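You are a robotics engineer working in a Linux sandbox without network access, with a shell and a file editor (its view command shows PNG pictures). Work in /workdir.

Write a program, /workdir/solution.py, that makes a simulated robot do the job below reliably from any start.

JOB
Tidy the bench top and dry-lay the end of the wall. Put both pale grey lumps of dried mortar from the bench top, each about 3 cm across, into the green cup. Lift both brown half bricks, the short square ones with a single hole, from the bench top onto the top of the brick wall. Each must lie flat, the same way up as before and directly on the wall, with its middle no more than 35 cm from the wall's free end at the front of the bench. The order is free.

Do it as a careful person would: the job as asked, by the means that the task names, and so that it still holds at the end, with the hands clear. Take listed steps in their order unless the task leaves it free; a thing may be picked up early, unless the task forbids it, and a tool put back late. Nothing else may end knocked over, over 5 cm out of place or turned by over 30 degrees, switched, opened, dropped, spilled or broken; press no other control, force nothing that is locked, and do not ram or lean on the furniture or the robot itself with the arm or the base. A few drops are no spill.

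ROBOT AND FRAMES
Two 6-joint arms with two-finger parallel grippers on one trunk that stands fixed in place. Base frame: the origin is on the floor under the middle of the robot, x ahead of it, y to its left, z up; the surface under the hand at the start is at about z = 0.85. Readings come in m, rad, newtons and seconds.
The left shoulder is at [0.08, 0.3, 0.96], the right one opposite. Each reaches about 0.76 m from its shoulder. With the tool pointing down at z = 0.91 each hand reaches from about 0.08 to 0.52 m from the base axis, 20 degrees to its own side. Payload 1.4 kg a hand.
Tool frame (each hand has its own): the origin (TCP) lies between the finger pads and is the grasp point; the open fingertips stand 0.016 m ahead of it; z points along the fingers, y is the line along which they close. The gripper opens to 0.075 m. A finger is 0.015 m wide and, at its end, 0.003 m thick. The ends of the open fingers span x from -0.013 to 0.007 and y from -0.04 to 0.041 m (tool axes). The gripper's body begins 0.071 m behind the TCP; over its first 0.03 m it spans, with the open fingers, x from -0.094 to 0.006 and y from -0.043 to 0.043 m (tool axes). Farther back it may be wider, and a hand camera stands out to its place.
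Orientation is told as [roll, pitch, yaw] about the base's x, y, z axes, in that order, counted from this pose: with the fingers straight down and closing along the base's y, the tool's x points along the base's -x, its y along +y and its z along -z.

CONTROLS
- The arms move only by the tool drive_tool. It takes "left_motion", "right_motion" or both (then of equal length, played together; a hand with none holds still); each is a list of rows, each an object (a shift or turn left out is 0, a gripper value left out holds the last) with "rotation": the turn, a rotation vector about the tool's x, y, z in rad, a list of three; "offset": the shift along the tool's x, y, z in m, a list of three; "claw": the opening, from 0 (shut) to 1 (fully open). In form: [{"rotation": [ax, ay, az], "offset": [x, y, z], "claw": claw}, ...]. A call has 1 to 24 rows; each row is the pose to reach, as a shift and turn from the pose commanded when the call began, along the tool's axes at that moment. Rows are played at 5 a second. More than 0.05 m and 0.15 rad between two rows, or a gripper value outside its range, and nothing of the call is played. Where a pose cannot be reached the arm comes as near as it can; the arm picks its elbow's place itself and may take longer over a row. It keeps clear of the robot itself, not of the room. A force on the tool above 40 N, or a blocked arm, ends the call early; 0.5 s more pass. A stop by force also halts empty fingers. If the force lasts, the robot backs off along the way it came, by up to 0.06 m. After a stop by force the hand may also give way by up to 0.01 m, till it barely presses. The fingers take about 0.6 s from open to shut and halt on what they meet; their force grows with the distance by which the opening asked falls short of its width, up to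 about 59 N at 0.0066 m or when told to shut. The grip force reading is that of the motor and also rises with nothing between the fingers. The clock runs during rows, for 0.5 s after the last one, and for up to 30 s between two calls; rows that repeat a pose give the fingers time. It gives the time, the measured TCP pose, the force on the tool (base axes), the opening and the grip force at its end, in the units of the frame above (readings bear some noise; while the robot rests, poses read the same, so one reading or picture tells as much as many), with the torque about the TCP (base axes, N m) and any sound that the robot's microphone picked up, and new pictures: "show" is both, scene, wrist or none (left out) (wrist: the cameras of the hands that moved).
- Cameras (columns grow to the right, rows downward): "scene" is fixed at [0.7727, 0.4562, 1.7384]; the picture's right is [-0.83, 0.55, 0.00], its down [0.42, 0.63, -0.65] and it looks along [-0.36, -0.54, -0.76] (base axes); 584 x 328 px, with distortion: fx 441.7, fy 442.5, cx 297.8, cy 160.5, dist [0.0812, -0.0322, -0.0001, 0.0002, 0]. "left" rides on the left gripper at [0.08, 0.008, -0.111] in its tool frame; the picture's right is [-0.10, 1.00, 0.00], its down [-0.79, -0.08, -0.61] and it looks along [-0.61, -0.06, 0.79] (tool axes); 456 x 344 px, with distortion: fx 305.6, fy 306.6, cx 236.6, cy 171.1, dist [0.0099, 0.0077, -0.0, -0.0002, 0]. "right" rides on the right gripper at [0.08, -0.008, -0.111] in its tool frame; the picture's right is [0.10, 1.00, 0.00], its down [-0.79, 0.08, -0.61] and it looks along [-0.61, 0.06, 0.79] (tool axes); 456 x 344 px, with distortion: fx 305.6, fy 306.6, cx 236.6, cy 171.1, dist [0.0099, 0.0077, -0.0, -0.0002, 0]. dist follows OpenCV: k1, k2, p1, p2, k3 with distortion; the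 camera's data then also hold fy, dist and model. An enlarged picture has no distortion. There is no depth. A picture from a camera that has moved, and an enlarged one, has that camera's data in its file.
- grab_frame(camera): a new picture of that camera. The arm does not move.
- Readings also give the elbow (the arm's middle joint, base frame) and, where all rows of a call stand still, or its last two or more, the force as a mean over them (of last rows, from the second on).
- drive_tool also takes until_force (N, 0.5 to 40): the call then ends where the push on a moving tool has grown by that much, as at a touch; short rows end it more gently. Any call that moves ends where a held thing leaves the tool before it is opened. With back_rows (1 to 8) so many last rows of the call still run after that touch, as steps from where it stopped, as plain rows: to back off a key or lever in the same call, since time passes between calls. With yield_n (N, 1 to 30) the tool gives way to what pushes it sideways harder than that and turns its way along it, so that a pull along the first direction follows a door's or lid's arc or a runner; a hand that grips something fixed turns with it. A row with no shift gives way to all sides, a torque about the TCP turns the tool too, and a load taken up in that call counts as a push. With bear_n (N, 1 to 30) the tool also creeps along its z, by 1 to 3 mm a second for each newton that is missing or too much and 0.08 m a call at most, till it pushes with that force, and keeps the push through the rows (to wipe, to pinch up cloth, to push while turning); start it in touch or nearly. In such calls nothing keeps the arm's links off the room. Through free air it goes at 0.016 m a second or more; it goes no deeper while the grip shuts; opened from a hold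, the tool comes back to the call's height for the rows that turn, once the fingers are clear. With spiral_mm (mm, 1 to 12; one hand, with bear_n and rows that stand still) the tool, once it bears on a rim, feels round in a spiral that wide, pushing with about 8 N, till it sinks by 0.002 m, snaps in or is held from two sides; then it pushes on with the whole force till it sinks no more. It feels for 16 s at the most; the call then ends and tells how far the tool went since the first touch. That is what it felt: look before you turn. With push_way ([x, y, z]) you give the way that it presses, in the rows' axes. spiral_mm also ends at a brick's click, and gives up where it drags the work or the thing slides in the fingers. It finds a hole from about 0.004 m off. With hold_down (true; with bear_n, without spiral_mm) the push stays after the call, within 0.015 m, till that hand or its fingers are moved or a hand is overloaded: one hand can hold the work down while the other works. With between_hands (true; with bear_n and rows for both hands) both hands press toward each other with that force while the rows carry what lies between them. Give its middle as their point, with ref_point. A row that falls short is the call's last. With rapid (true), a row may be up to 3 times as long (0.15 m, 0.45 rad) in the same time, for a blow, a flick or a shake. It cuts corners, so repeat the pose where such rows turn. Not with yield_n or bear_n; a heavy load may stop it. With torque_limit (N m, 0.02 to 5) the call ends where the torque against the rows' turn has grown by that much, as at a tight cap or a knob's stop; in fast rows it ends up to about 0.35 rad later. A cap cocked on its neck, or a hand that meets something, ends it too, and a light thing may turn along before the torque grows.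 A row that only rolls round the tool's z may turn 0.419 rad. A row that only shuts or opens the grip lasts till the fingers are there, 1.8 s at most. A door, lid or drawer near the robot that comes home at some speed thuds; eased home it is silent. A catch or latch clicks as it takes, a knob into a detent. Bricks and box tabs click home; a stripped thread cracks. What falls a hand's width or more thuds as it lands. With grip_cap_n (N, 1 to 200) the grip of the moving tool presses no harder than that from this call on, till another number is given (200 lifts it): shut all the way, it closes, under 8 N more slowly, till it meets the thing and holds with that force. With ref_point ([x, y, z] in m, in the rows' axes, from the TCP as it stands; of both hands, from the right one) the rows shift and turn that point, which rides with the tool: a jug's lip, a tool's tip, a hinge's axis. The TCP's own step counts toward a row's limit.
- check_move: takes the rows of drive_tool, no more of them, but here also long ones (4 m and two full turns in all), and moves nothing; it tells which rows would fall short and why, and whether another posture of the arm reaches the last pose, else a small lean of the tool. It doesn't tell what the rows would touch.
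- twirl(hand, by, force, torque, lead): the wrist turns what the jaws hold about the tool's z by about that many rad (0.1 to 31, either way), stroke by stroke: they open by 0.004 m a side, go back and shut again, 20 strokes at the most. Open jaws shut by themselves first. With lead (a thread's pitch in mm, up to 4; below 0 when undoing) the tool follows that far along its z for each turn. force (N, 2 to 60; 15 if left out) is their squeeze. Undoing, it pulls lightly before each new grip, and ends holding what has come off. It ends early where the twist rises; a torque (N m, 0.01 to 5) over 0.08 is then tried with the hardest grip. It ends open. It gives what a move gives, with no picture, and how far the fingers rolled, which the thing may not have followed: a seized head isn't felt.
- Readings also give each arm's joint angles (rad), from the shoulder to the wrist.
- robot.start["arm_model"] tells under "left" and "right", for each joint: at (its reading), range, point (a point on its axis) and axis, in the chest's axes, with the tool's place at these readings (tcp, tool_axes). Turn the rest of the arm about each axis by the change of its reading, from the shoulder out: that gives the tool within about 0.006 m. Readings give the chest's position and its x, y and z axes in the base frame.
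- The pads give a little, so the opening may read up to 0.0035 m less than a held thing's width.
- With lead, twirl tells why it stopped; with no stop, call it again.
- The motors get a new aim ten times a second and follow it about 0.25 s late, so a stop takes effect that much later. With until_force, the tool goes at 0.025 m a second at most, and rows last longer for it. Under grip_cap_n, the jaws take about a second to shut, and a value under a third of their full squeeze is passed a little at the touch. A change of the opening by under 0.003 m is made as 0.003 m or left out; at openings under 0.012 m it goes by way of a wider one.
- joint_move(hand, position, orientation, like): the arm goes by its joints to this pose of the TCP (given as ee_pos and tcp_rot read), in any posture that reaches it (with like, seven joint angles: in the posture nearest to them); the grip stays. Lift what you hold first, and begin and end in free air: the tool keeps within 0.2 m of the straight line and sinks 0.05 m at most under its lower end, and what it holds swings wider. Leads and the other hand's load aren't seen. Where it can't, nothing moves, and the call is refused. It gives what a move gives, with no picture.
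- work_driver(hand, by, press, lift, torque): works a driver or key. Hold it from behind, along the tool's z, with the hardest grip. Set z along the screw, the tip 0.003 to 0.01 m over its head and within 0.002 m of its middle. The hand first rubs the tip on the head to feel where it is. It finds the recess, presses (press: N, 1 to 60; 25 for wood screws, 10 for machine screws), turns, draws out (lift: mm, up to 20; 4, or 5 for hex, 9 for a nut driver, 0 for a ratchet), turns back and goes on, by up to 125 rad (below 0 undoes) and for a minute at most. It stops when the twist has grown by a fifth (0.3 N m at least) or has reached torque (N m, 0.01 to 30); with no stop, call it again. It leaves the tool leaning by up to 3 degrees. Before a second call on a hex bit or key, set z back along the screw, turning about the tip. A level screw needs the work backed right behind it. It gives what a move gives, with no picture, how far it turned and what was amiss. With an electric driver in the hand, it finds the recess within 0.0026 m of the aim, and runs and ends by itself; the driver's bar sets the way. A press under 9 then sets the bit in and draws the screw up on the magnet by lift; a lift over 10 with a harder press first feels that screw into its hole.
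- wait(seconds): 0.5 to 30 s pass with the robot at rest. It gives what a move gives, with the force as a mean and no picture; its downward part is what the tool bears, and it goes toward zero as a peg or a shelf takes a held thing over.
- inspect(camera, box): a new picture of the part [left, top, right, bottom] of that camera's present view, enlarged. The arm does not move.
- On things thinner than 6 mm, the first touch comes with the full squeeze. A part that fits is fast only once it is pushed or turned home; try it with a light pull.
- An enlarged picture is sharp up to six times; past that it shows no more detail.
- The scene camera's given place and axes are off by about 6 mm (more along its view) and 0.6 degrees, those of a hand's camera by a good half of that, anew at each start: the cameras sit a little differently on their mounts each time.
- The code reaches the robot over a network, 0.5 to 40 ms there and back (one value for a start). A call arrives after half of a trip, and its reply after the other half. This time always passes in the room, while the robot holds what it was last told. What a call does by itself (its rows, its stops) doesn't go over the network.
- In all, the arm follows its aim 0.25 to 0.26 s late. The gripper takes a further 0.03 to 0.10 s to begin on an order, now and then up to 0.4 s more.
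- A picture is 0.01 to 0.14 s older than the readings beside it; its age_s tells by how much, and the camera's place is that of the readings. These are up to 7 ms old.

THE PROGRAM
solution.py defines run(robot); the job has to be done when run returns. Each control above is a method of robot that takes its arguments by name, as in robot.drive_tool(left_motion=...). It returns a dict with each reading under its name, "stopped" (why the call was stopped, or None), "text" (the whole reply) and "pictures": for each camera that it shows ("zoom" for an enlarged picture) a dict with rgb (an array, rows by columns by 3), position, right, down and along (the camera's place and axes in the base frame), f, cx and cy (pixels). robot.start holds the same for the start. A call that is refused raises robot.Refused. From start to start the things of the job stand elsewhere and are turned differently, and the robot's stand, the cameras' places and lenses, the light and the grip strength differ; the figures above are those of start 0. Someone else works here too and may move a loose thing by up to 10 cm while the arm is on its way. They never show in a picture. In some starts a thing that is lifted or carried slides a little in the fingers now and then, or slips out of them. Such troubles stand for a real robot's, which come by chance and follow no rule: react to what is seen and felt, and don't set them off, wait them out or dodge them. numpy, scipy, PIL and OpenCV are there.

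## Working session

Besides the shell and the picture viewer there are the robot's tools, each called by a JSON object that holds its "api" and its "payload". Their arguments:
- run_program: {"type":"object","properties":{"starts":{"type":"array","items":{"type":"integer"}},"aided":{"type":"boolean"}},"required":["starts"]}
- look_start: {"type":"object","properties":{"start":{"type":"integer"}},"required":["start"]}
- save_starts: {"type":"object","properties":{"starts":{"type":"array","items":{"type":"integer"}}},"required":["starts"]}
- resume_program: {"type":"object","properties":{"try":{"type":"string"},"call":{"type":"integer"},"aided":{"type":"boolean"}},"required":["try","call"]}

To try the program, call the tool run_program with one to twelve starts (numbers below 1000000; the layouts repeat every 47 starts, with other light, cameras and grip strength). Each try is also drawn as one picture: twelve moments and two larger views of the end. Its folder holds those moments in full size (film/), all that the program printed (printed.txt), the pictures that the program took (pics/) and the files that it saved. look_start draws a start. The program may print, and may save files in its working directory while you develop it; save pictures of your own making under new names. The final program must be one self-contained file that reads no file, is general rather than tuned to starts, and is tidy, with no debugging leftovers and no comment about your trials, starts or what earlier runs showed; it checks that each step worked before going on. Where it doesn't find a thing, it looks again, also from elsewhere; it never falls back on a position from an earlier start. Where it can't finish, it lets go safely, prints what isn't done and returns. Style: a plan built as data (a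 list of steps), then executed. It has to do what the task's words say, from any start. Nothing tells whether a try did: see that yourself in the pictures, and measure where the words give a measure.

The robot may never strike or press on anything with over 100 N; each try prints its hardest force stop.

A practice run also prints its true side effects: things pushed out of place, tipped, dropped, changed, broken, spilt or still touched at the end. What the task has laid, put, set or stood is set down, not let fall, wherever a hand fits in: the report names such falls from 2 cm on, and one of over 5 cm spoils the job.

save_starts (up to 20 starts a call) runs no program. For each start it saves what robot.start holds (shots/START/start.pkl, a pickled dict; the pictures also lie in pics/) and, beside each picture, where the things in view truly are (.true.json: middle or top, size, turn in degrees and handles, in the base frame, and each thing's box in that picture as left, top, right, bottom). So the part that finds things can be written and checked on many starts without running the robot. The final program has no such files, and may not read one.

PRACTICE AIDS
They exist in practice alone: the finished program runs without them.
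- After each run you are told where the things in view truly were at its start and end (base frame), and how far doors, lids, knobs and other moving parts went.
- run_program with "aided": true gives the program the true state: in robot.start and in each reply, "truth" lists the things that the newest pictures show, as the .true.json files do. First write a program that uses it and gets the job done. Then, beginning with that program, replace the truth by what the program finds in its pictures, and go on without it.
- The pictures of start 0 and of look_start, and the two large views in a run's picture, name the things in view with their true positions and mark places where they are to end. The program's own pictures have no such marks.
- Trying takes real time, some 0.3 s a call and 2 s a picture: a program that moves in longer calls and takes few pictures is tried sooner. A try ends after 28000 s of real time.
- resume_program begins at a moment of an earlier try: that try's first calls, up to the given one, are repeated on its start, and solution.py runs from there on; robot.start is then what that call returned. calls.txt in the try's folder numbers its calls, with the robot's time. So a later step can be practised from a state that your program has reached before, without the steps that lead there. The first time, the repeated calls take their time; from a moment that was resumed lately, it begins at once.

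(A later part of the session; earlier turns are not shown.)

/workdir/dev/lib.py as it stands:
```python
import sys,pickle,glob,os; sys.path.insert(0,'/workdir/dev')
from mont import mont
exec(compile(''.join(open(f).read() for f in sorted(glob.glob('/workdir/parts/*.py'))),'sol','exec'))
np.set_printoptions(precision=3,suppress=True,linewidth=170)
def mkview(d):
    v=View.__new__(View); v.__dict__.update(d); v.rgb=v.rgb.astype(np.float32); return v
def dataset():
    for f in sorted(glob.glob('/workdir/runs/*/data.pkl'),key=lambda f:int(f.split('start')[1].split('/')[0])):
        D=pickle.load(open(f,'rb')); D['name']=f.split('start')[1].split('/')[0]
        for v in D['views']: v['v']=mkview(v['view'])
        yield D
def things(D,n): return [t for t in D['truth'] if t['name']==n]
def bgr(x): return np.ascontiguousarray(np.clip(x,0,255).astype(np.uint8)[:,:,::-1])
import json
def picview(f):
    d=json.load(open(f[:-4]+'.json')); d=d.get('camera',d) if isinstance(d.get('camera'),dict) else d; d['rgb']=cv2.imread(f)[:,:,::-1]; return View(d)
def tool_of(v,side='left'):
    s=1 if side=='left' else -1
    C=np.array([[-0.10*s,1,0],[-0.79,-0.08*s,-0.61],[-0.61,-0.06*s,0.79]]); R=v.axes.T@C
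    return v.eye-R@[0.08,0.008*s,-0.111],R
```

```bash
cd /workdir && cat parts/7_plan.py; cat dev/build.sh dev/wrap.py dev/ed.py
```

```text
# ---------------------------------------------------------------- choosing poses

def choices(*ranges):
    """One array for each range, which together run through all combinations."""
    return [values.ravel() for values in np.meshgrid(*ranges)]


def hand_points(opening):
    """Points on the outside of the fingers, their rails, the camera and the wrist (tool axes)."""
    fingers = [(x, side * (opening / 2 + 0.003 + taper * back), 0.016 - back)
               for back in np.linspace(0, 0.075, 13) for side in (-1, 1)
               for x, taper in np.linspace((0.006, 0.33), (-0.005 - 0.9 * back, 0.25), 3)]
    rails = product((-0.094, -0.044, 0.006), (-0.043, 0, 0.043), (-0.06,))
    camera = product((0.069, 0.105), (-0.026, 0.026), (-0.101, -0.137))
    wrist = at_level(0.09 * AROUND[12:37:4], 0) - LINKS[5]
    return np.array([*fingers, *rails, *camera, *wrist])


def riding(poses, points):
    """Where points that are given in tool axes lie at each pose."""
    return poses[..., None, :3] + points @ tool_axes(poses).swapaxes(-1, -2)


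def clearance(poses, points, obstacles):
    placed = riding(poses, points)
    return np.min([np.ones(len(poses))] + [thing.gap(placed).min(axis=1) for thing in obstacles], 0)


def workable(side, poses, rise=HOVER):
    return reachable(side, poses) & reachable(side, poses + rise * UP, spare=0.6)


def finger_poses(point, depth, heading, lean, aside=0.0):
    """Poses with the fingers that deep past the point's level, and centred on it at that level."""
    cos, sin = np.cos(lean), np.sin(lean)
    drop = 0.016 * cos + 0.006 * sin - depth
    rear, front = (drop - 0.006 * sin) / cos, (drop + 0.0194 * sin) / (cos + 0.9 * sin)
    local = np.c_[0.45 * front - 0.0067, 0 * lean - aside, (rear + front) / 2]
    poses = np.c_[0 * local, heading + 0 * lean, lean]
    poses[:, :3] = point - np.einsum("nij,nj->ni", tool_axes(poses), local)
    return poses


def lookout_pose(side, point, obstacles, attempt=0):
    """A pose at travelling height with the point well in view; another at each attempt."""
    back, aside, turn, lean = choices(np.linspace(0, 0.3, 31), (0, 0.03, 0.06), (0, -0.35, 0.35),
                                      np.linspace(0.1, 0.7, 13))
    heading = bearing(point - SHOULDER[side]) + turn
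    places = point[:2] - back[:, None] * unit(heading) + aside[:, None] * unit(heading + np.pi / 2)
    poses = np.c_[at_level(places, TRAVEL_Z), heading, lean]
    eyes = riding(poses, CAMERA_MOUNT[None])[:, 0]
    slant = np.arctan2(apart(eyes, point), eyes[:, 2] - point[2])
    good = (reachable(side, poses) & (slant > lean + CAMERA_SLANT - 0.2)
            & (clearance(poses, hand_points(FULL_OPENING), obstacles) > 0.025))
    if not good.any():
        raise Setback("the hand cannot get a view of it")
    costs = back + aside + 0.1 * lean + 0.3 * abs(turn - (0, -0.35, 0.35)[attempt % 3])
    return poses[good][costs[good].argmin()]


def carry_route(corners, points, obstacles):
    """The lowest route by way of the corners on which the riding points clear the obstacles."""
    first, last = corners[0], corners[-1]
    poses = trace(corners, 0.015)
    poses[:, 2] = first[2]
    placed = riding(poses, points)
    gone = np.r_[0, np.cumsum(pose_distance(poses[1:], poses[:-1]))]
    rise = np.r_[np.zeros(len(poses) - 1), last[2] - first[2]].clip(0)
    for thing in obstacles:
        gaps = thing.side_gap(placed)
        over = gaps < np.minimum(max(gaps[0].min() - 0.002, 0.002) + 0.3 * gone, 0.02)[:, None]
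        rise = np.maximum(rise, (over * (thing.place[2] + thing.above - placed[..., 2])).max(axis=1))
    poses[:, 2] += CARRY_GAP + (rise - 1.5 * abs(gone[:, None] - gone)).max(axis=1)
    return np.vstack([first, poses, last])


def depth_in_hole(lean):
    """How deep a finger goes into a brick's hole; less so when it leans far."""
    return np.interp(lean, [0.58, 0.8, 1.2], [0.026, 0.02, 0.011])


def brick_foot(brick):
    square = AROUND[::2] / abs(AROUND[::2]).max(axis=1, keepdims=True)
    return brick.place + at_level(BRICK_HALF * square @ frame(brick.yaw), -BRICK_HEIGHT)


def plan_brick(wall, brick, obstacles, favoured=None):
    """The cheapest route, from pinch to release, that takes the brick onto the wall."""
    turn, lean = choices(np.arange(-2, 2) * np.pi / 2, np.linspace(0.15, 1.0, 18))
    depth, hand, foot = depth_in_hole(lean), hand_points(PINCH_OPENING), brick_foot(brick)

    def trouble(poses, *added):
        room = clearance(poses, hand, [*obstacles, *added])
        twist = np.clip(abs(joints_at("right", poses)[:, 4:]) - 0.6, 0, None).sum(axis=1)
        cost = 30 * np.clip(0.014 - room, 0, None) + 0.2 * twist
        return np.where(workable("right", poses) & (room > 0), cost, np.inf)

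    takes = finger_poses(brick.place, depth, brick.yaw % (np.pi / 2) + turn, lean, PINCH_ASIDE)
    level = brick.place[2] + (0 if wall.is_under(brick.place) else LAID_TOP - BRICK_TOP)
    slots = wall.free_slots(obstacles)
    gives = [finger_poses(at_level(slot.place[:2], level), depth, slot.yaw, lean, PINCH_ASIDE)
             for slot in slots]
    at_slots = [trouble(poses) + 0.2 * rank for rank, poses in enumerate(gives)]
    if len(slots) == len(SLOTS):
        # Filling the near slot first may bar the way to the far one.
        at_slots[1] += min(trouble(gives[0], slots[1].moved([0, 0, 0.006])).min(), 2)
    costs = trouble(takes) + 0.3 * abs(lean - 0.4) + 3 * np.clip(lean - 0.75, 0, None)
    if favoured is not None:
        costs += np.minimum(length(takes[:, 3:] - favoured[3:]) + 4 * apart(takes, favoured), 0.2)
    costs = np.ravel([costs + at_slot for at_slot in at_slots])
    best = Choice(np.inf, None)
    for index in np.argsort(costs)[:40]:
        if costs[index] >= best.cost:
            break
        take, give = takes[index % len(takes)], np.vstack(gives)[index]
        points = np.vstack([hand, (foot - take[:3]) @ tool_axes(take)])
        for away, beside in product([(0, 0), *(0.06 * AROUND[12:37:6])], (0.0, 0.11)):
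            corners = [take, take + [*away, 0, 0, 0], give + [0, beside, 0, 0, 0], give]
            route = carry_route(corners, points, [*obstacles, wall.with_gap()])
            climb = route[:, 2].max() - max(take[2], give[2]) - CARRY_GAP
            detour = length(np.diff(route[:, :3], axis=0)).sum() - apart(take, give)
            cost = costs[index] + 3 * climb + 0.4 * detour
            if cost < best.cost and reachable("right", route, spare=0.5).all():
                best = Choice(cost, route)
    return best


def plan_drag(wall, brick, obstacles, favoured=None):
    """A route on which shut fingers in the brick's hole draw it nearer, clear of all else."""
    heading = bearing(brick.place - SHOULDER["right"])
    leans = np.arange(0.3 if favoured is None else favoured[4], 1.2, 0.05)
    hooks = finger_poses(brick.place, depth_in_hole(leans).clip(max=0.02) - 0.003, heading, leans)
    best = Choice(np.inf, None)
    for hook, turn, far in product(hooks[workable("right", hooks)][:1], np.linspace(-1.2, 1.2, 17),
                                   (0.05, 0.075, 0.1)):
        shift = np.r_[-far * unit(heading + turn), 0]
        route = np.linspace(hook, hook + np.r_[shift, 0, 0], 11)
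        swept = brick_foot(brick) + (route - hook)[:, None, :3]
        gaps = np.array([thing.side_gap(swept).min(axis=1) for thing in obstacles]).clip(max=0.025)
        cost = abs(apart(route[-1], SHOULDER["right"]) - EASY_REACH) - 2 * gaps[:, -1].min()
        if (cost < best.cost and (gaps > gaps[:, :1] - 0.004).all()
                and wall.has_bench_under(brick.place + shift) and workable("right", route).all()
                and clearance(route, hand_points(0.02), obstacles).min() > 0.005):
            best = Choice(cost, route[[0, -1]])
    return best


def plan_lump(side, lump, obstacles, favoured=None):
    """The roomiest pose with the fingertips on the bench at either side of the lump."""
    turn, lean = choices(np.linspace(-1.6, 1.6, 33), np.linspace(0.0, 0.9, 19))
    heading = bearing(lump.place - SHOULDER[side]) + turn
    middle = lump.place + at_level(0.0045 * unit(heading), 0)
    poses = finger_poses(middle, LUMP_RISE, heading, lean)
    sight_line = np.linspace(0.3, 1, 5)[:, None] * CAMERA_MOUNT
    room = clearance(poses, np.vstack([hand_points(LUMP_OPENING), sight_line]), obstacles)
    costs = 30 * np.clip(0.022 - room, 0, None) + 0.7 * abs(lean - 0.3) + 0.04 * turn**2
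    costs += 0.15 * np.sin(heading - lump.yaw)**2
    if favoured is not None:
        costs += np.minimum(0.5 * length(poses[:, 3:] - favoured[3:]), 0.15)
    costs[~(workable(side, poses) & (room > -0.005))] = np.inf
    return Choice(costs.min(), poses[[costs.argmin()]])


def plan_relay(side, wall, obstacles):
    """The pose that sets a lump down on the roomiest spot that both hands reach."""
    spots = np.transpose(choices(np.linspace(0.34, 0.5, 9), np.linspace(-0.1, 0.1, 11), [LUMP_Z]))
    room = np.min([thing.side_gap(spots) for thing in obstacles], axis=0).clip(max=0.08)
    worth = room - 0.1 * length(spots[:, :2]) + [wall.has_bench_under(spot) for spot in spots]
    return plan_lump(side, Thing(spots[worth.argmax()]), obstacles)


def plan_cup(side, width, cup, obstacles, favoured=None):
    """A route from the cup's mouth down as near to its floor as the hand fits in."""
    turn, lean, ahead, height = choices(np.linspace(-0.8, 0.8, 5), np.linspace(0.25, 0.9, 14),
                                        np.linspace(-0.003, 0.018, 8), np.linspace(0.008, 0.04, 17))
    heading = bearing(cup.place - SHOULDER[side]) + turn
    spots = cup.place + np.c_[ahead[:, None] * unit(heading), height + CUP_FLOOR - CUP_HEIGHT]
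    poses = finger_poses(spots + [0, 0, LUMP_RISE], LUMP_RISE, heading, lean)
    hand = hand_points(width + 0.006)
    placed = riding(poses, hand[hand[:, 0] < 0.01]) - cup.place
    bore = CUP_BORE_RADIUS + placed[..., 2].clip(max=0) * (CUP_RIM_RADIUS - CUP_FOOT_RADIUS) / CUP_HEIGHT
    room = past_corner(bore - length(placed[..., :2]), placed[..., 2]).min(axis=1)
    room = np.minimum(room, clearance(poses, hand, obstacles) - 0.005)
    costs = 100 * np.clip(0.003 - room, 0, None) + 10 * height + 0.1 * lean + 0.08 * turn**2
    costs += 30 * np.clip(height - 0.018, 0, None)
    if favoured is not None:
        costs += np.minimum(0.5 * length(poses[:, 3:] - favoured[3:]), 0.15)
    costs[~(workable(side, poses, CUP_HEIGHT) & (room > 0))] = np.inf
    note("cup room", room[costs.argmin()], height[costs.argmin()], ahead[costs.argmin()])  # DEV
    floor = poses[costs.argmin()]
    return Choice(costs.min(), [floor + (cup.place[2] - 0.013 - floor[2]) * UP, floor])


#!/bin/bash
cd /workdir
if [ "$1" = final ]; then cat parts/*.py | grep -v '# DEV$' > solution.py; else cat parts/*.py dev/wrap.py $@ > solution.py; fi
python3 -c "import ast;ast.parse(open('/workdir/solution.py').read())" && wc -l solution.py


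_run, _print, SAID = run, print, []  # DEV
def print(*a, **k):  # DEV
    if k: return _print(*a, **k)  # DEV
    s = " ".join(map(str, a)); note("SAID", s)  # DEV
    s = s.replace("Could not yet ", "").replace(" half brick on the wall", "").replace(" lump into the cup", "").replace("; the commanded pose is now the measured one", "")  # DEV
    if SAID and SAID[-1][0] == s: SAID[-1][1] += 1  # DEV
    else: SAID.append([s, 1])  # DEV
def run(robot):  # DEV
    np.set_printoptions(suppress=True, linewidth=200)  # DEV
    try:  # DEV
        _run(robot)  # DEV
    finally:  # DEV
        open("notes.txt", "w").write("\n".join(NOTES))  # DEV
        _print("\n".join(s + (f" x{n}" if n > 1 else "") for s, n in SAID))  # DEV
def ed(part, *pairs):
    import glob
    p=glob.glob(f'/workdir/parts/{part}_*')[0]; s=open(p).read()
    for a,b in zip(pairs[::2],pairs[1::2]):
        assert s.count(a)==1,(part,s.count(a),a)
        s=s.replace(a,b)
    open(p,'w').write(s)
def cut(part,a,b,new=''):
    import glob
    p=glob.glob(f'/workdir/parts/{part}_*')[0]; s=open(p).read(); i=s.index(a); j=s.index(b,i); open(p,'w').write(s[:i]+new+s[j:])
```

```bash
cd /workdir && cat parts/8_job.py
```

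```text
# ---------------------------------------------------------------- the job

class Job:
    """What is known of the bench, and the actions that the plan is made of.

    The scene camera's aim is corrected by where the right hand finds the wall. A hand's
    view of a thing still differs a little from the map; those round it are taken to do so too.
    """

    def __init__(self, robot):
        self.robot = robot
        self.arms = {side: Arm(robot, side) for side in SHOULDER}
        self.wall, self.scene_correction, self.seen = None, Rotation.identity(), {}
        self.laid, self.unconfirmed, self.failures = [], [], []
        self.bricks_astray, self.lumps_in_cup = 0, 0

    # Looking.

    def views(self):
        """The scene camera's view with the arms out of it, then views from the hands."""
        for arm in self.arms.values():
            arm.park()
        view = scene_mosaic(self.robot)
        yield view.turned(self.scene_correction, view.eye)
        for side, pose in LOOKOUTS:
            arm = self.arms[side]
            arm.open(FULL_OPENING)
            arm.travel(np.array(pose))
            view = arm.look()
            arm.park()
            yield view

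    def survey(self, *wanted):
        """Map the bench afresh, from as many views as it takes to see the wanted things."""
        if self.wall is None:
            raise Impasse("the bench cannot be mapped without the wall")
        self.seen = {"bricks": list(self.unconfirmed), "lumps": [], "cups": [], "blocks": []}
        for view in self.views():
            for kind, things in self.things_in(view).items():
                self.seen[kind] += [thing for thing in things if all(
                    apart(thing.place, known.place) > 0.07 for known in self.seen[kind])]
            note("survey", {k: [t.place.round(3).tolist() for t in v] for k, v in self.seen.items()})  # DEV
            if all(self.candidates(kind, most_failures=1) for kind in wanted):
                return
        for kind in wanted:
            if not self.candidates(kind):
                raise Impasse(f"no view shows any {kind} that could be tried")

    def things_in(self, view):
        def within(things, least, most):
            return [thing for thing in things if least < self.wall.locate(thing.place)[1] < most]

        cups = find_cups(view)
        lumps = [lump for lump in find_lumps(view) if not any(
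            cup.side_gap(view.on_level(view.pixels(lump.place), cup.place[2])) < -0.002 for cup in cups)]
        lumps = [lump for lump in lumps
                 if any(apart(lump.place, shoulder) < FULL_REACH for shoulder in SHOULDER.values())]
        bricks = within(find_bricks(view, BRICK_TOP), 0.06, 0.8)
        if self.bricks_astray and len(bricks + self.laid + self.unconfirmed) < 2:
            bricks += [brick for brick in within(find_bricks(view, LAID_TOP), -0.06, 0.06)
                       if all(apart(brick.place, laid.place) > 0.06 for laid in self.laid)]
        return {"bricks": bricks, "lumps": within(lumps, 0.1, 1), "cups": within(cups, 0.1, 1),
                "blocks": within(find_blocks(view), 0.12, 1)}

    def failures_at(self, thing):
        return sum(apart(thing.place, place) < 0.008 for place in self.failures)

    def candidates(self, kind, most_failures=3):
        """The things of a kind that have been tried least often where they now lie."""
        fewest = min([most_failures, *map(self.failures_at, self.seen[kind])])
        return [thing for thing in self.seen[kind] if self.failures_at(thing) == fewest]

    def obstacles(self, mapped, found=None):
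        """All that stands round a mapped thing, for a hand that has found it a little way off."""
        shift = np.clip((found or mapped).place - mapped.place, -0.025, 0.025)
        loose = [thing.moved(shift) for things in self.seen.values() for thing in things
                 if thing is not mapped]
        return loose + [thing.moved(shift * UP[:3]) for thing in self.laid + self.wall.obstacles()]

    def home_in(self, arm, mapped, spot, plan):
        """Look, plan and come nearer until the hand hovers over the start of its route."""
        attempt = self.failures_at(mapped)
        in_doubt = arm.taken_at is None and attempt == 0
        self.failures.append(mapped.place)
        arm.travel(lookout_pose(arm.side, mapped.place, [mapped] + self.obstacles(mapped), attempt))
        thing, favoured = mapped, None
        for tolerance, short in [(0.05, 0.012)] + 5 * [(0.036, 0.0)]:
            thing = spot(arm.look(), thing)
            note("spotted", thing.place, thing.yaw, "mapped", mapped.place)  # DEV
            if in_doubt and apart(thing.place, mapped.place) > tolerance:
                raise Setback("it is no longer where it was mapped")
            cost, route = plan(thing, self.obstacles(mapped, thing), favoured)
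            if cost == np.inf:
                raise Setback("there is no room or reach for the hand")
            if length((route[0] + HOVER * UP - arm.goal) * [1, 1, 0.7, 0.07, 0.07]) < 0.008:
                return thing, route
            favoured = route[0]
            arm.travel(favoured + HOVER * UP - short * forward(favoured))
            arm.settle(0.004, rounds=3)
        raise Setback("the looks at it do not agree")

    # The wall and the half bricks.

    def gauge_wall(self):
        """Find the wall, then measure its end from close by with the hand that lays the bricks."""
        for count, view in enumerate(self.views()):
            rough = find_wall(view)
            self.wall = rough and self.measure_wall(self.arms["right"], rough)
            if self.wall is not None:
                if count == 0:
                    turn, _ = Rotation.align_vectors(self.wall.end - view.eye, rough.end - view.eye)
                    self.scene_correction = turn**TRUST_IN_HAND
                    self.wall = replace(self.wall, heading=rough.heading)
                return
        raise Impasse("no view shows the wall's end")

    @staticmethod
    def measure_wall(arm, rough):
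        """The end as seen from beside it, out of the hand's shade; the middle line from above."""
        def seen_from(wall, along, aside):
            pose = np.r_[wall.point(along, aside, 0.07), rough.heading, 0.3]
            if not reachable(arm.side, pose):
                return None
            arm.travel(pose)
            return fit_wall(arm.look(), wall, [0.04, 0.05, 0.025, 0.12, 0.1])

        beside = seen_from(rough, -0.02, 0.06)
        above = beside and seen_from(beside, -0.04, 0.02)
        arm.park()
        return above and replace(above, end=above.point(above.locate(beside.end)[0]))

    def lay_brick(self, hardest=np.inf):
        self.survey("bricks")
        arm, plan = self.arms["right"], partial(plan_brick, self.wall)
        mapped = min(self.candidates("bricks"),
                     key=lambda brick: (plan(brick, self.obstacles(brick)).cost, brick.place[0]))
        if self.wall.carries(mapped) and self.confirm_laid(arm, mapped):
            return
        if self.is_worth_dragging(mapped, plan):
            self.drag_brick(arm, mapped)
            return
        if plan(mapped, self.obstacles(mapped)).cost > hardest:
            raise Impasse("it lies awkwardly, and is left until the lumps are out of its way")
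        arm.open(PINCH_OPENING)
        brick = self.carry_brick(arm, *self.home_in(arm, mapped, spot_brick, plan))
        self.unconfirmed = [other for other in self.unconfirmed if other is not mapped] + [brick]
        if not self.confirm_laid(arm, brick):
            raise Setback("the half brick is not seen lying squarely on the wall")

    def confirm_laid(self, arm, expected):
        """Look at a brick on the wall, and count it if it lies as it should."""
        arm.travel(lookout_pose(arm.side, expected.place, [expected] + self.obstacles(expected),
                                self.failures_at(expected)))
        try:
            brick = spot_brick(arm.look(), expected)
        except Setback:
            return False
        note("confirm", self.wall.locate(brick.place), brick.place[2] - LAID_TOP, brick.yaw)  # DEV
        if self.wall.carries(brick):
            self.laid.append(half_brick(at_level(brick.place[:2], LAID_TOP), brick.yaw))
            self.failures = []
            self.unconfirmed = [other for other in self.unconfirmed if other is not expected]
        return self.wall.carries(brick)

    def is_worth_dragging(self, brick, plan):
        """Whether the brick is much easier to pinch nearer by; two failures reverse the choice."""
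        obstacles = self.obstacles(brick)
        cost, drag = plan(brick, obstacles).cost, plan_drag(self.wall, brick, obstacles).route
        if drag is None or cost == np.inf:
            return drag is not None
        gain = cost - plan(brick.moved((drag[1] - drag[0])[:3]), obstacles).cost
        return gain > -AWKWARD and (cost > AWKWARD and gain > 0.1) != (self.failures_at(brick) > 1)

    def drag_brick(self, arm, mapped):
        """Spread the fingers in the brick's hole and slide it nearer, pressing lightly down."""
        arm.open(HOOK_OPENING)
        _, (hook, end) = self.home_in(arm, mapped, spot_brick, partial(plan_drag, self.wall))
        arm.insert(hook)
        try:
            arm.bear(-3.0)
            arm.open(0.02, force=20)
            arm.play(trace([hook, end], 0.006), load=-6.0)
        finally:
            arm.withdraw(0.0)

    def carry_brick(self, arm, brick, route):
        """Pinch the brick, take it along the route and let go; gives it as it should then lie."""
        take, give = route[0], route[-1]
        arm.insert(take)
        arm.take(PINCH_WIDTHS)
        self.bricks_astray += 1
        self.dbg = arm.place[2] - take[2]  # DEV
        arm.bear(BRICK_WEIGHT)
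        arm.move(route[1], step=0.006)
        arm.settle(0.006, rounds=3)
        climbs = np.diff(route[1:-1, 2]) > 0.001
        for leg in np.split(route[2:-1], 1 + np.flatnonzero(climbs[:-1] & ~climbs[1:])):
            arm.move(*leg, step=0.02, trim=np.zeros(6))
            if arm.place[2] < arm.goal[2] - 0.006:
                arm.settle(0.006, rounds=2)
        if apart(arm.place, give) > 0.03 or arm.settle(0.003, rounds=4) > 0.015:
            raise Setback("something is in the half brick's way")
        arm.move(give - 0.006 * UP, step=0.005)
        arm.bear(0.0)
        note("rest", arm.place[2] - give[2], "took", self.dbg, "lean", give[4])  # DEV
        if abs(arm.place[2] - give[2]) > 0.02:
            arm.bear(BRICK_WEIGHT)
            raise Setback("the half brick did not come to rest at the wall's height")
        arm.withdraw(PINCH_OPENING)
        self.bricks_astray -= 1
        hole = give[:3] + tool_axes(give) @ ((brick.place - take[:3]) @ tool_axes(take))
        return half_brick(at_level(hole[:2], LAID_TOP), self.wall.heading)

    # The lumps and the cup.

    def bin_lump(self):
        self.survey("lumps", "cups")
        cup = self.seen["cups"][0]
        at_cup = {side: plan_cup(side, 0.026, cup, self.obstacles(cup)).cost for side in self.arms}
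        by_relay = min(at_cup.values()) + 0.6
        if by_relay == np.inf:
            raise Impasse("neither hand reaches into the cup")
        costs = {(lump, side): (plan_lump(side, lump, self.obstacles(lump)).cost
                                + min(at_cup[side], by_relay))
                 for lump in self.candidates("lumps")[:2] for side in self.arms}
        lump, side = min(costs, key=costs.get)
        self.take_lump(self.arms[side], lump)
        self.seen["lumps"].remove(lump)
        if at_cup[side] > by_relay:
            self.pass_lump_on(self.arms[side], cup)
        else:
            self.set_into_cup(self.arms[side], cup)

    def take_lump(self, arm, mapped):
        """Feel for the bench at either side of the lump, centre the fingers on it and grip."""
        arm.open(LUMP_OPENING)
        lump, (pose,) = self.home_in(arm, mapped, spot_lump, partial(plan_lump, arm.side))
        offset, drift, trim = pose - np.r_[lump.place, 0, 0], np.zeros(5), arm.trim
        for tolerance in (0.002, 0.0025, 0.003, 0.01):
            level = lump.place[2] + arm.touch_down(pose - drift)
            drift[:2] += arm.place[:2] - pose[:2]
            lump = replace(lump, place=arm.view.on_level(arm.view.pixels(lump.place), level))
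            pose = offset + np.r_[lump.place, 0, 0]
            note("close", level - LUMP_Z, lump.place, (pose[:3] - arm.place) * 1000)  # DEV
            if level > LUMP_Z + 0.02:
                raise Setback("the hand came to rest above the bench")
            if length(frame(pose[3]) @ (pose[:2] - arm.place[:2]) * [1, 0.5]) < tolerance:
                break
            arm.move(arm.pose + 0.02 * UP, pose + HOVER * UP, step=0.01, load=0.0, trim=trim)
            lump = spot_lump(arm.look(), lump)
        else:
            raise Setback("the fingers do not come down beside the lump")
        self.dbg = 2 * lump.radius, frame(pose[3]) @ (arm.place - pose[:3])[:2], arm.place  # DEV
        for eased in LIGHT_PRESS * np.arange(3):
            arm.open(0.0, LUMP_SQUEEZE)
            if arm.opening < WIDEST_LUMP:
                break
            arm.bear(eased)
        arm.take((np.clip(1.55 * lump.radius, 0.0178, 0.022), WIDEST_LUMP), LUMP_SQUEEZE)
        self.dbg += arm.opening, arm.place  # DEV
        arm.move(pose + HOVER * UP, step=0.01, load=0.0)

    def pass_lump_on(self, arm, cup):
        """Set the lump down where the hand that reaches the cup can take it."""
        cost, (pose,) = plan_relay(arm.side, self.wall, [cup] + self.obstacles(cup))
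        if cost == np.inf:
            raise Setback("there is no free spot between the hands")
        arm.travel(pose + HOVER * UP)
        arm.touch_down(pose)
        arm.let_go(LUMP_OPENING)

    def set_into_cup(self, arm, mapped):
        """Lower the lump to the cup's floor and let go, opening no wider than the cup allows."""
        width = arm.opening
        plan = partial(plan_cup, arm.side, width)
        cup, (mouth, pose) = self.home_in(arm, mapped, spot_cup, plan)
        self.failures.pop()
        arm.move(mouth - 0.008 * UP, step=0.01)
        for _ in range(3):
            arm.settle()
            arm.move(pose, step=0.006)
            if arm.settle(0.003, rounds=2) > 0.025:
                raise Setback("the hand did not get down into the cup")
            for rise in (0.012, 0.035):
                arm.let_go(width + 0.008)
                arm.open(arm.opening - 0.0035)
                arm.move(pose + rise * UP, step=0.008)
            arm.open(0.0, LUMP_SQUEEZE)
            width = arm.opening
            if width < EMPTY_OPENING:
                break
        arm.move(mouth + HOVER * UP, step=0.008)
        arm.settle(0.006, rounds=3)
        arm.open(LUMP_OPENING)
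        if apart(spot_cup(arm.look(), cup).place, pose) > CUP_FOOT_RADIUS:
            raise Setback("the cup is not where the lump was set down")
        self.lumps_in_cup += 1

    def let_go_safely(self):
        for arm in self.arms.values():
            for _ in range(3):
                try:
                    arm.put_back()
                    arm.park()
                    break
                except (Setback, self.robot.Refused) as trouble:
                    print(f"While clearing the {arm.side} hand: {trouble}")
                    arm.take_stock()


Step = namedtuple("Step", "aim action is_done")
LAY_IF_EASY = partial(Job.lay_brick, hardest=0.5)
PLAN = [
    Step("gauge the wall's end", Job.gauge_wall, lambda job: job.wall is not None),
    Step("lay one half brick on the wall", LAY_IF_EASY, lambda job: len(job.laid) >= 1),
    Step("lay the other half brick on the wall", LAY_IF_EASY, lambda job: len(job.laid) >= 2),
    Step("put one lump into the cup", Job.bin_lump, lambda job: job.lumps_in_cup >= 1),
    Step("put the other lump into the cup", Job.bin_lump, lambda job: job.lumps_in_cup >= 2),
    Step("lay one half brick on the wall", Job.lay_brick, lambda job: len(job.laid) >= 1),
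    Step("lay the other half brick on the wall", Job.lay_brick, lambda job: len(job.laid) >= 2),
]


def carry_out(job, step):
    """Try a step until it has worked, with the hands clear after each try."""
    for _ in range(TRIES):
        if step.is_done(job):
            return
        try:
            note("=====", step.aim)  # DEV
            step.action(job)
        except (Setback, job.robot.Refused) as trouble:
            print(f"Could not yet {step.aim}: {trouble}")
            note("!!!!!", trouble)  # DEV
            if isinstance(trouble, Impasse):
                return
        finally:
            job.let_go_safely()


def run(robot):
    job = Job(robot)
    for _ in range(PASSES):
        job.failures.clear()
        for step in PLAN:
            carry_out(job, step)
    left = dict.fromkeys(step.aim for step in PLAN if not step.is_done(job))
    print("Not done: " + "; ".join(left) if left else "The job is done.")
```

```bash
cd /workdir && grep -n -B22 -A14 "blocked" runs/033_start115/notes.txt | cut -c1-200 | head -70
```

```text
189-    right 2 goal [0.5315 0.0957 0.9739 0.0698 0.95  ] miss [-0.  0. -0.  0. -2.] w 0.053 F [-1.0, -1.6, 1.0]  
190-look []
191-mount [-0.0017 -0.0016  0.0036] 1.9636
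192-spotted [0.5345 0.0673 0.9279] 0.0873 mapped [0.5573 0.0223 0.907 ]
193-    right 4 goal [0.5241 0.0965 0.9518 0.0873 0.9   ] miss [-0. -1. -8. 21. -6.] w 0.053 F [1.0, -0.4, -0.2]  
194-    right 2 goal [0.5241 0.0965 0.9518 0.0873 0.9   ] miss [ -2.  -1.  -9.  14. -14.] w 0.053 F [-3.2, -2.5, -2.7]  
195-    right 2 goal [0.5241 0.0965 0.9518 0.0873 0.9   ] miss [-1. -0. -4.  5. -6.] w 0.053 F [0.4, -0.9, -1.9]  
196-    right 2 goal [0.5241 0.0965 0.9518 0.0873 0.9   ] miss [ 0.  1.  4. -5.  2.] w 0.053 F [-2.4, -2.0, -2.0]  
197-    right 2 goal [0.5241 0.0965 0.9518 0.0873 0.9   ] miss [ 1.  1.  2. -6.  4.] w 0.053 F [4.5, 6.3, 0.9]  
198-    right 9 goal [0.5316 0.0972 0.9248 0.0873 0.9   ] miss [ -1.   3.  18. -40.  29.] w 0.053 F [-4.1, -4.2, 0.0]  
199-    right 2 goal [0.5316 0.0972 0.9248 0.0873 0.9   ] miss [ -1.   2.   9. -15.  13.] w 0.053 F [-6.3, -3.8, 0.8]  
200-    right 2 goal [0.5316 0.0972 0.9248 0.0873 0.9   ] miss [-0.  2.  8. -3.  8.] w 0.053 F [-8.4, -7.2, 1.3]  
201-    right 2 goal [0.5316 0.0972 0.9248 0.0873 0.9   ] miss [-0.  2.  8.  9.  7.] w 0.053 F [-5.7, -2.8, 5.5]  
202-    right 2 goal [0.5316 0.0972 0.9248 0.0873 0.9   ] miss [-0.  2.  7. -0. 15.] w 0.053 F [0.0, 4.3, 8.0]  
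203-    right 5 goal [0.5311 0.0971 0.9518 0.0873 0.9   ] miss [-2. -0. -9. 20. -8.] w 0.053 F [8.3, 9.1, 1.5]  
204-    right 2 goal [0.5311 0.0971 0.9518 0.0873 0.9   ] miss [-0.  1. -1.  9. -1.] w 0.053 F [-3.8, -5.0, -1.7]  
205-    right 9 goal [0.5386 0.0978 0.9248 0.0873 0.9   ] miss [ -7.  -0.   2.  16. -13.] w 0.053 F [-2.7, -1.4, 0.3]  
206-    right 2 goal [0.5386 0.0978 0.9248 0.0873 0.9   ] miss [ -6.  -1.   2.  19. -15.] w 0.053 F [-10.7, -7.5, 0.6]  
207-    right 2 goal [0.5386 0.0978 0.9248 0.0873 0.9   ] miss [ -5.  -1.   1.  16. -12.] w 0.053 F [-10.7, -7.7, 1.2]  
208-    right 2 goal [0.5386 0.0978 0.9248 0.0873 0.9   ] miss [-3. -0.  1. 11. -8.] w 0.053 F [-15.4, -10.6, 0.1]  
209-    right 2 goal [0.5386 0.0978 0.9248 0.0873 0.9   ] miss [-2.  0.  0. 11. -8.] w 0.053 F [-5.5, 0.5, 3.9]  
210-    right 3 goal [0.5386 0.0978 0.9248 0.0873 0.9   ] miss [  3.  -2.   1. -16.  -5.] w 0.03 F [-4.5, -2.2, 5.1]  
211:    right 8 goal [0.5386 0.0978 0.9248 0.0873 0.9   ] miss [ 14.   6.   4. -89.  28.] w 0.0298 F [10.2, 11.2, 2.5] stopped in row 8 (right hand): the arm was blocked; the commanded pose is now the
212:SAID Could not yet lay the other half brick on the wall: stopped in row 8 (right hand): the arm was blocked; the commanded pose is now the measured one
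213:!!!!! stopped in row 8 (right hand): the arm was blocked; the commanded pose is now the measured one
214-    right 9 goal [0.5386 0.0978 0.9548 0.0873 0.9   ] miss [-11.  -8. -23.  45. -92.] w 0.0298 F [-11.8, -13.8, -6.7]  
215-    right 7 goal [0.5386 0.0978 0.9208 0.0873 0.9   ] miss [ -9.  -8.   7.  16. -31.] w 0.0298 F [2.3, 4.4, 5.4]  
216-    right 8 goal [0.5386 0.0978 0.9208 0.0873 0.9   ] miss [-14.  -7.   1.   9. -20.] w 0.0298 F [-10.5, -7.9, 6.3]  
217-    right 8 goal [0.525  0.0911 0.9216 0.096  0.88  ] miss [ -3.  -2.  -1. -28.   1.] w 0.0298 F [-2.1, -2.0, 6.5]  
218-    right 3 goal [0.525  0.0911 0.9216 0.096  0.88  ] miss [-4.  1. -4. -2.  1.] w 0.0526 F [3.0, 4.4, 6.1]  
219-    right 24 goal [ 0.24 -0.28  1.    0.1   0.2 ] miss [   8.   -6.   36.   33. -139.] w 0.0528 F [1.6, 1.8, -0.2]  
220-    right 1 goal [ 0.24 -0.28  1.    0.1   0.2 ] miss [   8.   -6.   36.   33. -139.] w 0.0528 F [1.5, 0.9, 1.4]  
221-===== lay the other half brick on the wall
222-survey {'bricks': [[0.539, 0.008, 0.907]], 'lumps': [[0.4, 0.022, 0.859], [0.442, 0.077, 0.859]], 'cups': [[0.488, 0.222, 0.935]], 'blocks': [[0.68, 0.002, 0.907], [0.676, 0.055, 0.907], [0.666, 0
223-    right 3 goal [ 0.24 -0.28  1.    0.1   0.2 ] miss [ 1.  0.  1.  3. -3.] w 0.0528 F [2.1, 1.6, 1.9]  
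224-    right 17 goal [ 0.4631 -0.0405  1.      0.5719  0.4   ] miss [-1. -4. -4. -7. -9.] w 0.0528 F [-3.7, -1.6, -2.6]  
225-look []
226-mount [-0.0017 -0.0016  0.0036] 2.2905
227-SAID Could not yet lay the other half brick on the wall: the hand's camera does not show the half brick
```

```bash
cd /workdir && cat dev/wf2.py dev/drags.py dev/takes.py; ls dev; ls runs | tail -5; df -h /workdir | tail -1
```

```text
from mos import *
import lib,re
from multiprocessing import Pool
CAP=float(sys.argv[1])
lib.lit_brick=lambda view: view.tones[..., LIGHT] + 1.5 * np.minimum(view.tones[..., WARMTH], view.bench_tone[WARMTH]+CAP)
def fun(): return float(NOTES[-1].split(']')[1].split()[0]) if NOTES else 0
def one(d):
    s=int(d.split('start')[1]); t=wall_truth(s); v=mkview(pickle.load(open(f'mos/{s}.pkl','rb')))
    r=find_wall(v); f0=fun()
    if r is None: return s,np.full(8,9.)
    if s in(108,109): return s,np.r_[f0,-1,-1,apart(r.end,t),0,0,0,0]
    N=open(d+'/notes.txt').read().split('\n')
    if sum(l.startswith('wall fit') for l in N)!=3: return s,np.r_[f0,-1,-1,apart(r.end,t),0,0,0,0]
    mounts=[np.array(re.search(r'\[(.*?)\]',l)[1].split(),float) for l in N if l.startswith('mount')]
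    W=[r];F=[]
    for f,m in zip(sorted(glob.glob(d+'/pics/*_right.png'))[1:3],mounts):
        v=picview(f); _,R=tool_of(v,'right'); v.eye=v.eye+R@m
        W.append(fit_wall(v,W[-1],[0.04, 0.05, 0.025, 0.12, 0.1]) or W[-1]); F.append(fun())
    end=W[2].point(W[2].locate(W[1].end)[0])
    return s,np.r_[f0,F,apart(r.end,t),(end-t)[:2],abs(end-t)[:2]]
if __name__=='__main__':
    D={int(d.split('start')[1]):d for r in ('025','026','027','030','031') for d in glob.glob(f'/workdir/runs/{r}_*')}
    R=Pool(4).map(one,list(D.values())); A=np.array([r[1] for r in R])
    print(len(A)); print(np.percentile(A,[0,10,50,90,100],axis=0)); print([R[i][0] for i in A.argmax(0)])
import re,glob,sys
import numpy as np
pat=re.compile(r'\s+right (\d+) goal \[(.*?)\] miss \[(.*?)\] w (\S+) F \[(.*?)\]')
for f in sorted(sum([glob.glob(f'runs/{r}_*/notes.txt') for r in sys.argv[1:]],[])):
    rows=[]
    for l in open(f):
        m=pat.match(l)
        if m: rows.append((int(m[1]),np.array(m[2].split(),float),np.array(m[3].split(),float),float(m[4]),np.array(m[5].split(','),float)))
        elif l.startswith('spotted'): rows.append(None)
    for i,r in enumerate(rows):
        if r is None or i<3 or any(x is None for x in rows[i-3:i+5]) or i+4>=len(rows): continue
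        p=rows[i-1]
        if r[0]>=8 and abs(r[1][2]-p[1][2])<1e-6 and np.linalg.norm(r[1][:2]-p[1][:2])>0.04 and r[1][2]<0.93:
            print(f.split('/')[1], 'lean %.2f'%r[1][4], 'z miss', [int(x[2][2]) for x in rows[i-3:i+1]], 'w', [x[3] for x in rows[i-2:i+3]], 'lag', int(np.linalg.norm(r[2][:2])), 'of', int(1000*np.linalg.norm(r[1][:2]-p[1][:2])), 'lift', rows[i+3][2][[2,4]], rows[i+3][4][2])
import re,glob,sys
import numpy as np
pat=re.compile(r'\s+right (\d+) goal \[(.*?)\] miss \[(.*?)\] w (\S+) F \[(.*?)\]')
for f in sorted(sum([glob.glob(f'/workdir/runs/{r}_*/notes.txt') for r in sys.argv[1:]],[])):
    for blk in open(f).read().split('=====')[1:]:
        if '\nrest' not in blk: continue
        pre,post=blk.split('\nrest'); rows=[m for m in map(pat.match,pre.rsplit('spotted',1)[1].split('\n')) if m]
        k=next(i for i,m in enumerate(rows) if float(m[4])<.04); after=[m for m in map(pat.match,post.split('\n')) if m]
        print(f.split('/')[-2],'n',k,'miss',rows[k-1][3],'F',rows[k-1][5],'w',[round(1000*float(m[4]),1) for m in (rows[k-1],rows[k],rows[-1],after[1])],'rest',post.split('\n')[0],'liftF',after[2][5].split(',')[2])
a1.py
a2.py
a3.py
base.py
build.sh
c1.py
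cal.pkl
cal.py
cal2.py
collect.py
drags.py
e1.py
e10.py
e2.py
e3.py
e4.py
e5.py
e6.py
e7.py
e8.py
e9.py
ed.py
exp_common.py
exp_cup.py
exp_deep.py
exp_far.py
exp_grip.py
exp_grip2.py
exp_grip3.py
exp_slip.py
exp_wall.py
fit_hand.py
g1.py
g10.py
g11.py
g12.py
g13.py
g14.py
g2.py
g3.py
g4.py
g5.py
g6.py
g7.py
g8.py
g9.py
grip017.pkl
grip021.pkl
grip021b.pkl
lib.py
lst.py
lumps.pkl
m.png
m0.png
m1.png
m2.png
mont.py
mos
mos.py
mp.py
n.sh
p1.py
p2.py
p3.py
p4.py
parts_021
r.py
rel.py
t1.py
t10.py
t11.py
t12.py
t2.py
t3.py
t4.py
t5.py
t6.py
t68.py
t7.py
t8.py
t9.py
tab.py
takes.py
vis.py
w1.py
w2.py
wf.py
wf2.py
wf3.py
wf4.py
wrap.py
wv.py
033_start122
033_start123
033_start141
033_start142
033_start143
/dev/vda        252G  6.0G   76G   8% /
```

```bash
cd /workdir && cat dev/exp_slip.py dev/exp_common.py | head -80; grep -n -i "blocked" -B2 -A3 runs/033_start115/calls.txt | cut -c1-300 | head -30; ls runs/033_start115; grep -h -o "stopped in row.*" runs/0[23]*/notes.txt | sed 's/row [0-9]*//' | cut -c1-150 | sort | uniq -c
```

```text
def _run(robot):
    arm = Arm(robot, "right")
    arm.load = BRICK_WEIGHT; arm.take_stock(); arm.taken_at = arm.goal
    def log(tag):
        r = robot.grab_frame(camera="right")
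        b = min([t for t in r["truth"] if t["name"] == "half brick"], key=lambda t: length(np.array(t["centre"]) - arm.place))
        print(tag, "t", arm.reading["time_s"], "rel", ((np.array(b["centre"]) - arm.place) @ arm.axes * 1000).round(1), "tilt", b["tilt"], "w", arm.opening, "g", arm.reading["right_grasp_force"])
    log("start")
    a = arm.goal.copy(); b = np.array([0.52, -0.17, 0.96, -0.15, 0.75])
    try:
        for p in np.linspace(a, b, 9)[1:]:
            arm.move(p, step=0.003); log("step")
    except Setback as e:
        print(e); log("lost")
from scipy.optimize import least_squares
def P(*a): print(*a, file=open('notes.txt','a'))
def proj(pic, Pt):
    d = np.atleast_2d(Pt) - pic['position']
    z = d@pic['along']; x = d@pic['right']/z; y = d@pic['down']/z
    k = pic.get('dist', np.zeros(5)); r2 = x*x+y*y; g = 1+k[0]*r2+k[1]*r2*r2
    return np.c_[pic['cx']+pic['f']*x*g, pic['cy']+pic.get('fy',pic['f'])*y*g]
def holes(pic):
    out=[]
    for e,pts in dark_ovals(pic['rgb']):
        d=rays(pic,pts)@axes(pic).T
        if d[:,2].max()>-0.05: continue
        xy=(d[:,:2]/-d[:,2:]*1000).astype(np.float32)
        (cx,cy),(a,b),ang=cv2.fitEllipse(xy)
        u=np.array([-cy,cx]);u/=np.linalg.norm(u); t=np.radians(ang)
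        w=np.hypot(a*(u@[np.cos(t),np.sin(t)]),b*(u@[-np.sin(t),np.cos(t)]))
        out.append(pic['position']+np.array([cx,cy,-1000])*0.0345/w)
    return out
def settle(b,h,p,R,tol=0.0015,n=6,**kw):
    for i in range(n):
        b.go(h,p,R,hold=1,**kw)
        if np.linalg.norm(b.pose(h)[0]-p)<tol: break
def zoom(b,c,half=0.1):
    sc=b.r.start['pictures']['scene']
    u = proj(sc,c)[0]; r = half*sc['f']/np.linalg.norm(c-sc['position'])
    u=np.clip(u,[r,r],[584-r,328-r])
    z = b.r.inspect(camera='scene', box=[int(u[0]-r),int(u[1]-r),int(u[0]+r),int(u[1]+r)])
    P('   truth',[(t['centre'],t['yaw'],t['tilt']) for t in z['truth'] if t['name']=='half brick'])
    return z
def grasp_pose(hole,yaw,tilt,side,depth):
    R=attitude(yaw,tilt); c,s=np.cos(tilt),np.sin(tilt)
    D=0.016*c+0.006*s-depth
    z1=(D-0.006*s)/c; z2=(D+0.0194*s)/(c+0.9*s)
    mid=np.array([(0.006-0.0194+0.9*z2)/2,-side*0.029,(z1+z2)/2])
    return hole-R@mid,R
calls.txt
film
film.png
notes.txt
pics
printed.txt
solution.py
      1 stopped in  (left hand): the force on the tool passed its limit at 40 N (the readings are from after the stop); the commanded pose is now the measured
      7 stopped in  (left hand): the held thing left the tool; the commanded pose is now the measured one
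     45 stopped in  (left hand): the held thing left the tool; the commanded pose is now the measured one 
     12 stopped in  (right hand): the arm was blocked; the commanded pose is now the measured one
      8 stopped in  (right hand): the arm was blocked; the commanded pose is now the measured one 
     33 stopped in  (right hand): the force on the tool passed its limit at 40 N (the readings are from after the stop); the commanded pose is now the measure
      3 stopped in  (right hand): the force on the tool passed its limit at 41 N (the readings are from after the stop); the commanded pose is now the measure
     34 stopped in  (right hand): the held thing left the tool; the commanded pose is now the measured one
     18 stopped in  (right hand): the held thing left the tool; the commanded pose is now the measured one 
```

```bash
cd /workdir && grep -c "force on the tool passed\|was blocked" runs/0[23]*/notes.txt | grep -v ":0"; grep -n "wait" -B2 -A2 runs/033_start115/calls.txt | cut -c1-250 | head -20; for f in $(grep -l "right hand): the held thing left" runs/03*/notes.txt); do echo $f; grep -A6 -m1 "right hand): the held thing left" $f | cut -c1-150; done
```

```text
runs/020_start14/notes.txt:3
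runs/021_start0/notes.txt:1
runs/031_start108/notes.txt:50
runs/033_start115/notes.txt:3
188-188 260.7 s drive_tool
189-189 263.3 s drive_tool
190:190 264.9 s wait
191-191 267.3 s drive_tool
192-192 269.2 s drive_tool
runs/030_start103/notes.txt
    right 7 goal [ 0.5162 -0.1481  0.9345 -0.3142  0.7   ] miss [  25.    7.   29. -105.  108.] w 0.0 F [-0.1, 0.1, 0.4] stopped in row 6 (right hand)
SAID Could not yet lay one half brick on the wall: stopped in row 6 (right hand): the held thing left the tool; the commanded pose is now the measured
!!!!! stopped in row 6 (right hand): the held thing left the tool; the commanded pose is now the measured one
    right 18 goal [ 0.24 -0.28  1.    0.1   0.2 ] miss [ 1.  1. -0.  1.  8.] w 0.0 F [-0.7, 1.2, -0.3]  
===== lay one half brick on the wall
survey {'bricks': [[0.519, -0.179, 0.907], [0.558, -0.021, 0.907]], 'lumps': [[0.605, 0.101, 0.859], [0.491, 0.132, 0.859]], 'cups': [[0.582, 0.247, 0
    right 3 goal [ 0.24 -0.28  1.    0.1   0.2 ] miss [-0.  1. -0. -3.  2.] w 0.0529 F [0.5, 1.3, 0.2]  
runs/031_start113/notes.txt
    right 10 goal [ 0.4929 -0.1684  0.9567  0.2443  0.4   ] miss [ 18.   7.  13.  -1. 106.] w 0.0 F [1.3, 0.8, -2.3] stopped in row 8 (right hand): th
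SAID Could not yet lay one half brick on the wall: stopped in row 8 (right hand): the held thing left the tool; the commanded pose is now the measured
!!!!! stopped in row 8 (right hand): the held thing left the tool; the commanded pose is now the measured one
    right 16 goal [ 0.24 -0.28  1.    0.1   0.2 ] miss [3. 1. 0. 0. 6.] w 0.0 F [1.9, 0.6, 1.3]  
===== lay one half brick on the wall
survey {'bricks': [[0.555, -0.034, 0.907], [0.504, -0.193, 0.907]], 'lumps': [[0.448, -0.006, 0.859], [0.493, 0.143, 0.859]], 'cups': [[0.51, 0.283, 0
    right 3 goal [ 0.24 -0.28  1.    0.1   0.2 ] miss [1. 1. 0. 3. 4.] w 0.0534 F [1.2, 0.4, 1.1]  
runs/033_start121/notes.txt
    right 2 goal [ 0.4931 -0.1916  0.9496  0.733   0.4   ] miss [ 18.   4.  40.  47. 117.] w 0.0 F [-0.9, -0.3, -1.1] stopped in row 2 (right hand): t
SAID Could not yet lay one half brick on the wall: stopped in row 2 (right hand): the held thing left the tool; the commanded pose is now the measured
!!!!! stopped in row 2 (right hand): the held thing left the tool; the commanded pose is now the measured one
    right 15 goal [ 0.24 -0.28  1.    0.1   0.2 ] miss [2. 0. 0. 3. 5.] w 0.0 F [-1.3, 1.7, -2.6]  
===== lay one half brick on the wall
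survey {'bricks': [[0.501, -0.048, 0.907], [0.493, -0.194, 0.907]], 'lumps': [[0.383, -0.099, 0.859], [0.486, 0.07, 0.859]], 'cups': [[0.386, 0.137, 0
    right 3 goal [ 0.24 -0.28  1.    0.1   0.2 ] miss [2. 0. 0. 5. 3.] w 0.0532 F [2.1, 0.1, 1.7]  
runs/033_start141/notes.txt
    right 7 goal [ 0.571  -0.0933  0.9485  0.1016  0.75  ] miss [ 26.  14.  59. -88. 191.] w 0.0 F [0.0, 0.6, -0.5] stopped in row 6 (right hand): the
SAID Could not yet lay the other half brick on the wall: stopped in row 6 (right hand): the held thing left the tool; the commanded pose is now the me
!!!!! stopped in row 6 (right hand): the held thing left the tool; the commanded pose is now the measured one
    right 20 goal [ 0.24 -0.28  1.    0.1   0.2 ] miss [ 1.  1.  2. -4.  6.] w 0.0 F [0.5, 0.4, 0.6]  
===== lay the other half brick on the wall
survey {'bricks': [[0.583, -0.092, 0.907]], 'lumps': [[0.449, 0.015, 0.859], [0.5, -0.11, 0.859]], 'cups': [[0.51, 0.125, 0.935]], 'blocks': [[0.705, 
    right 3 goal [ 0.24 -0.28  1.    0.1   0.2 ] miss [ 1.  1.  1. -3.  5.] w 0.0525 F [0.8, 0.8, 0.7]  
runs/033_start142/notes.txt
    right 14 goal [ 0.4724 -0.4066  0.9721  0.0145  0.4   ] miss [ -0. 104.  19. 125.  79.] w 0.0 F [0.4, 0.0, -1.6] stopped in row 5 (right hand): th
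SAID Could not yet lay one half brick on the wall: stopped in row 5 (right hand): the held thing left the tool; the commanded pose is now the measured
!!!!! stopped in row 5 (right hand): the held thing left the tool; the commanded pose is now the measured one
    right 13 goal [ 0.24 -0.28  1.    0.1   0.2 ] miss [ 2. -1.  0.  0.  9.] w 0.0 F [-1.6, -2.6, -2.8]  
===== lay one half brick on the wall
survey {'bricks': [[0.424, -0.27, 0.907], [0.407, -0.082, 0.907]], 'lumps': [[0.427, 0.042, 0.859], [0.314, 0.08, 0.859]], 'cups': [[0.399, 0.226, 0.9
    right 3 goal [ 0.24 -0.28  1.    0.1   0.2 ] miss [0. 1. 0. 1. 6.] w 0.0528 F [-0.6, -0.8, -1.4]  
```

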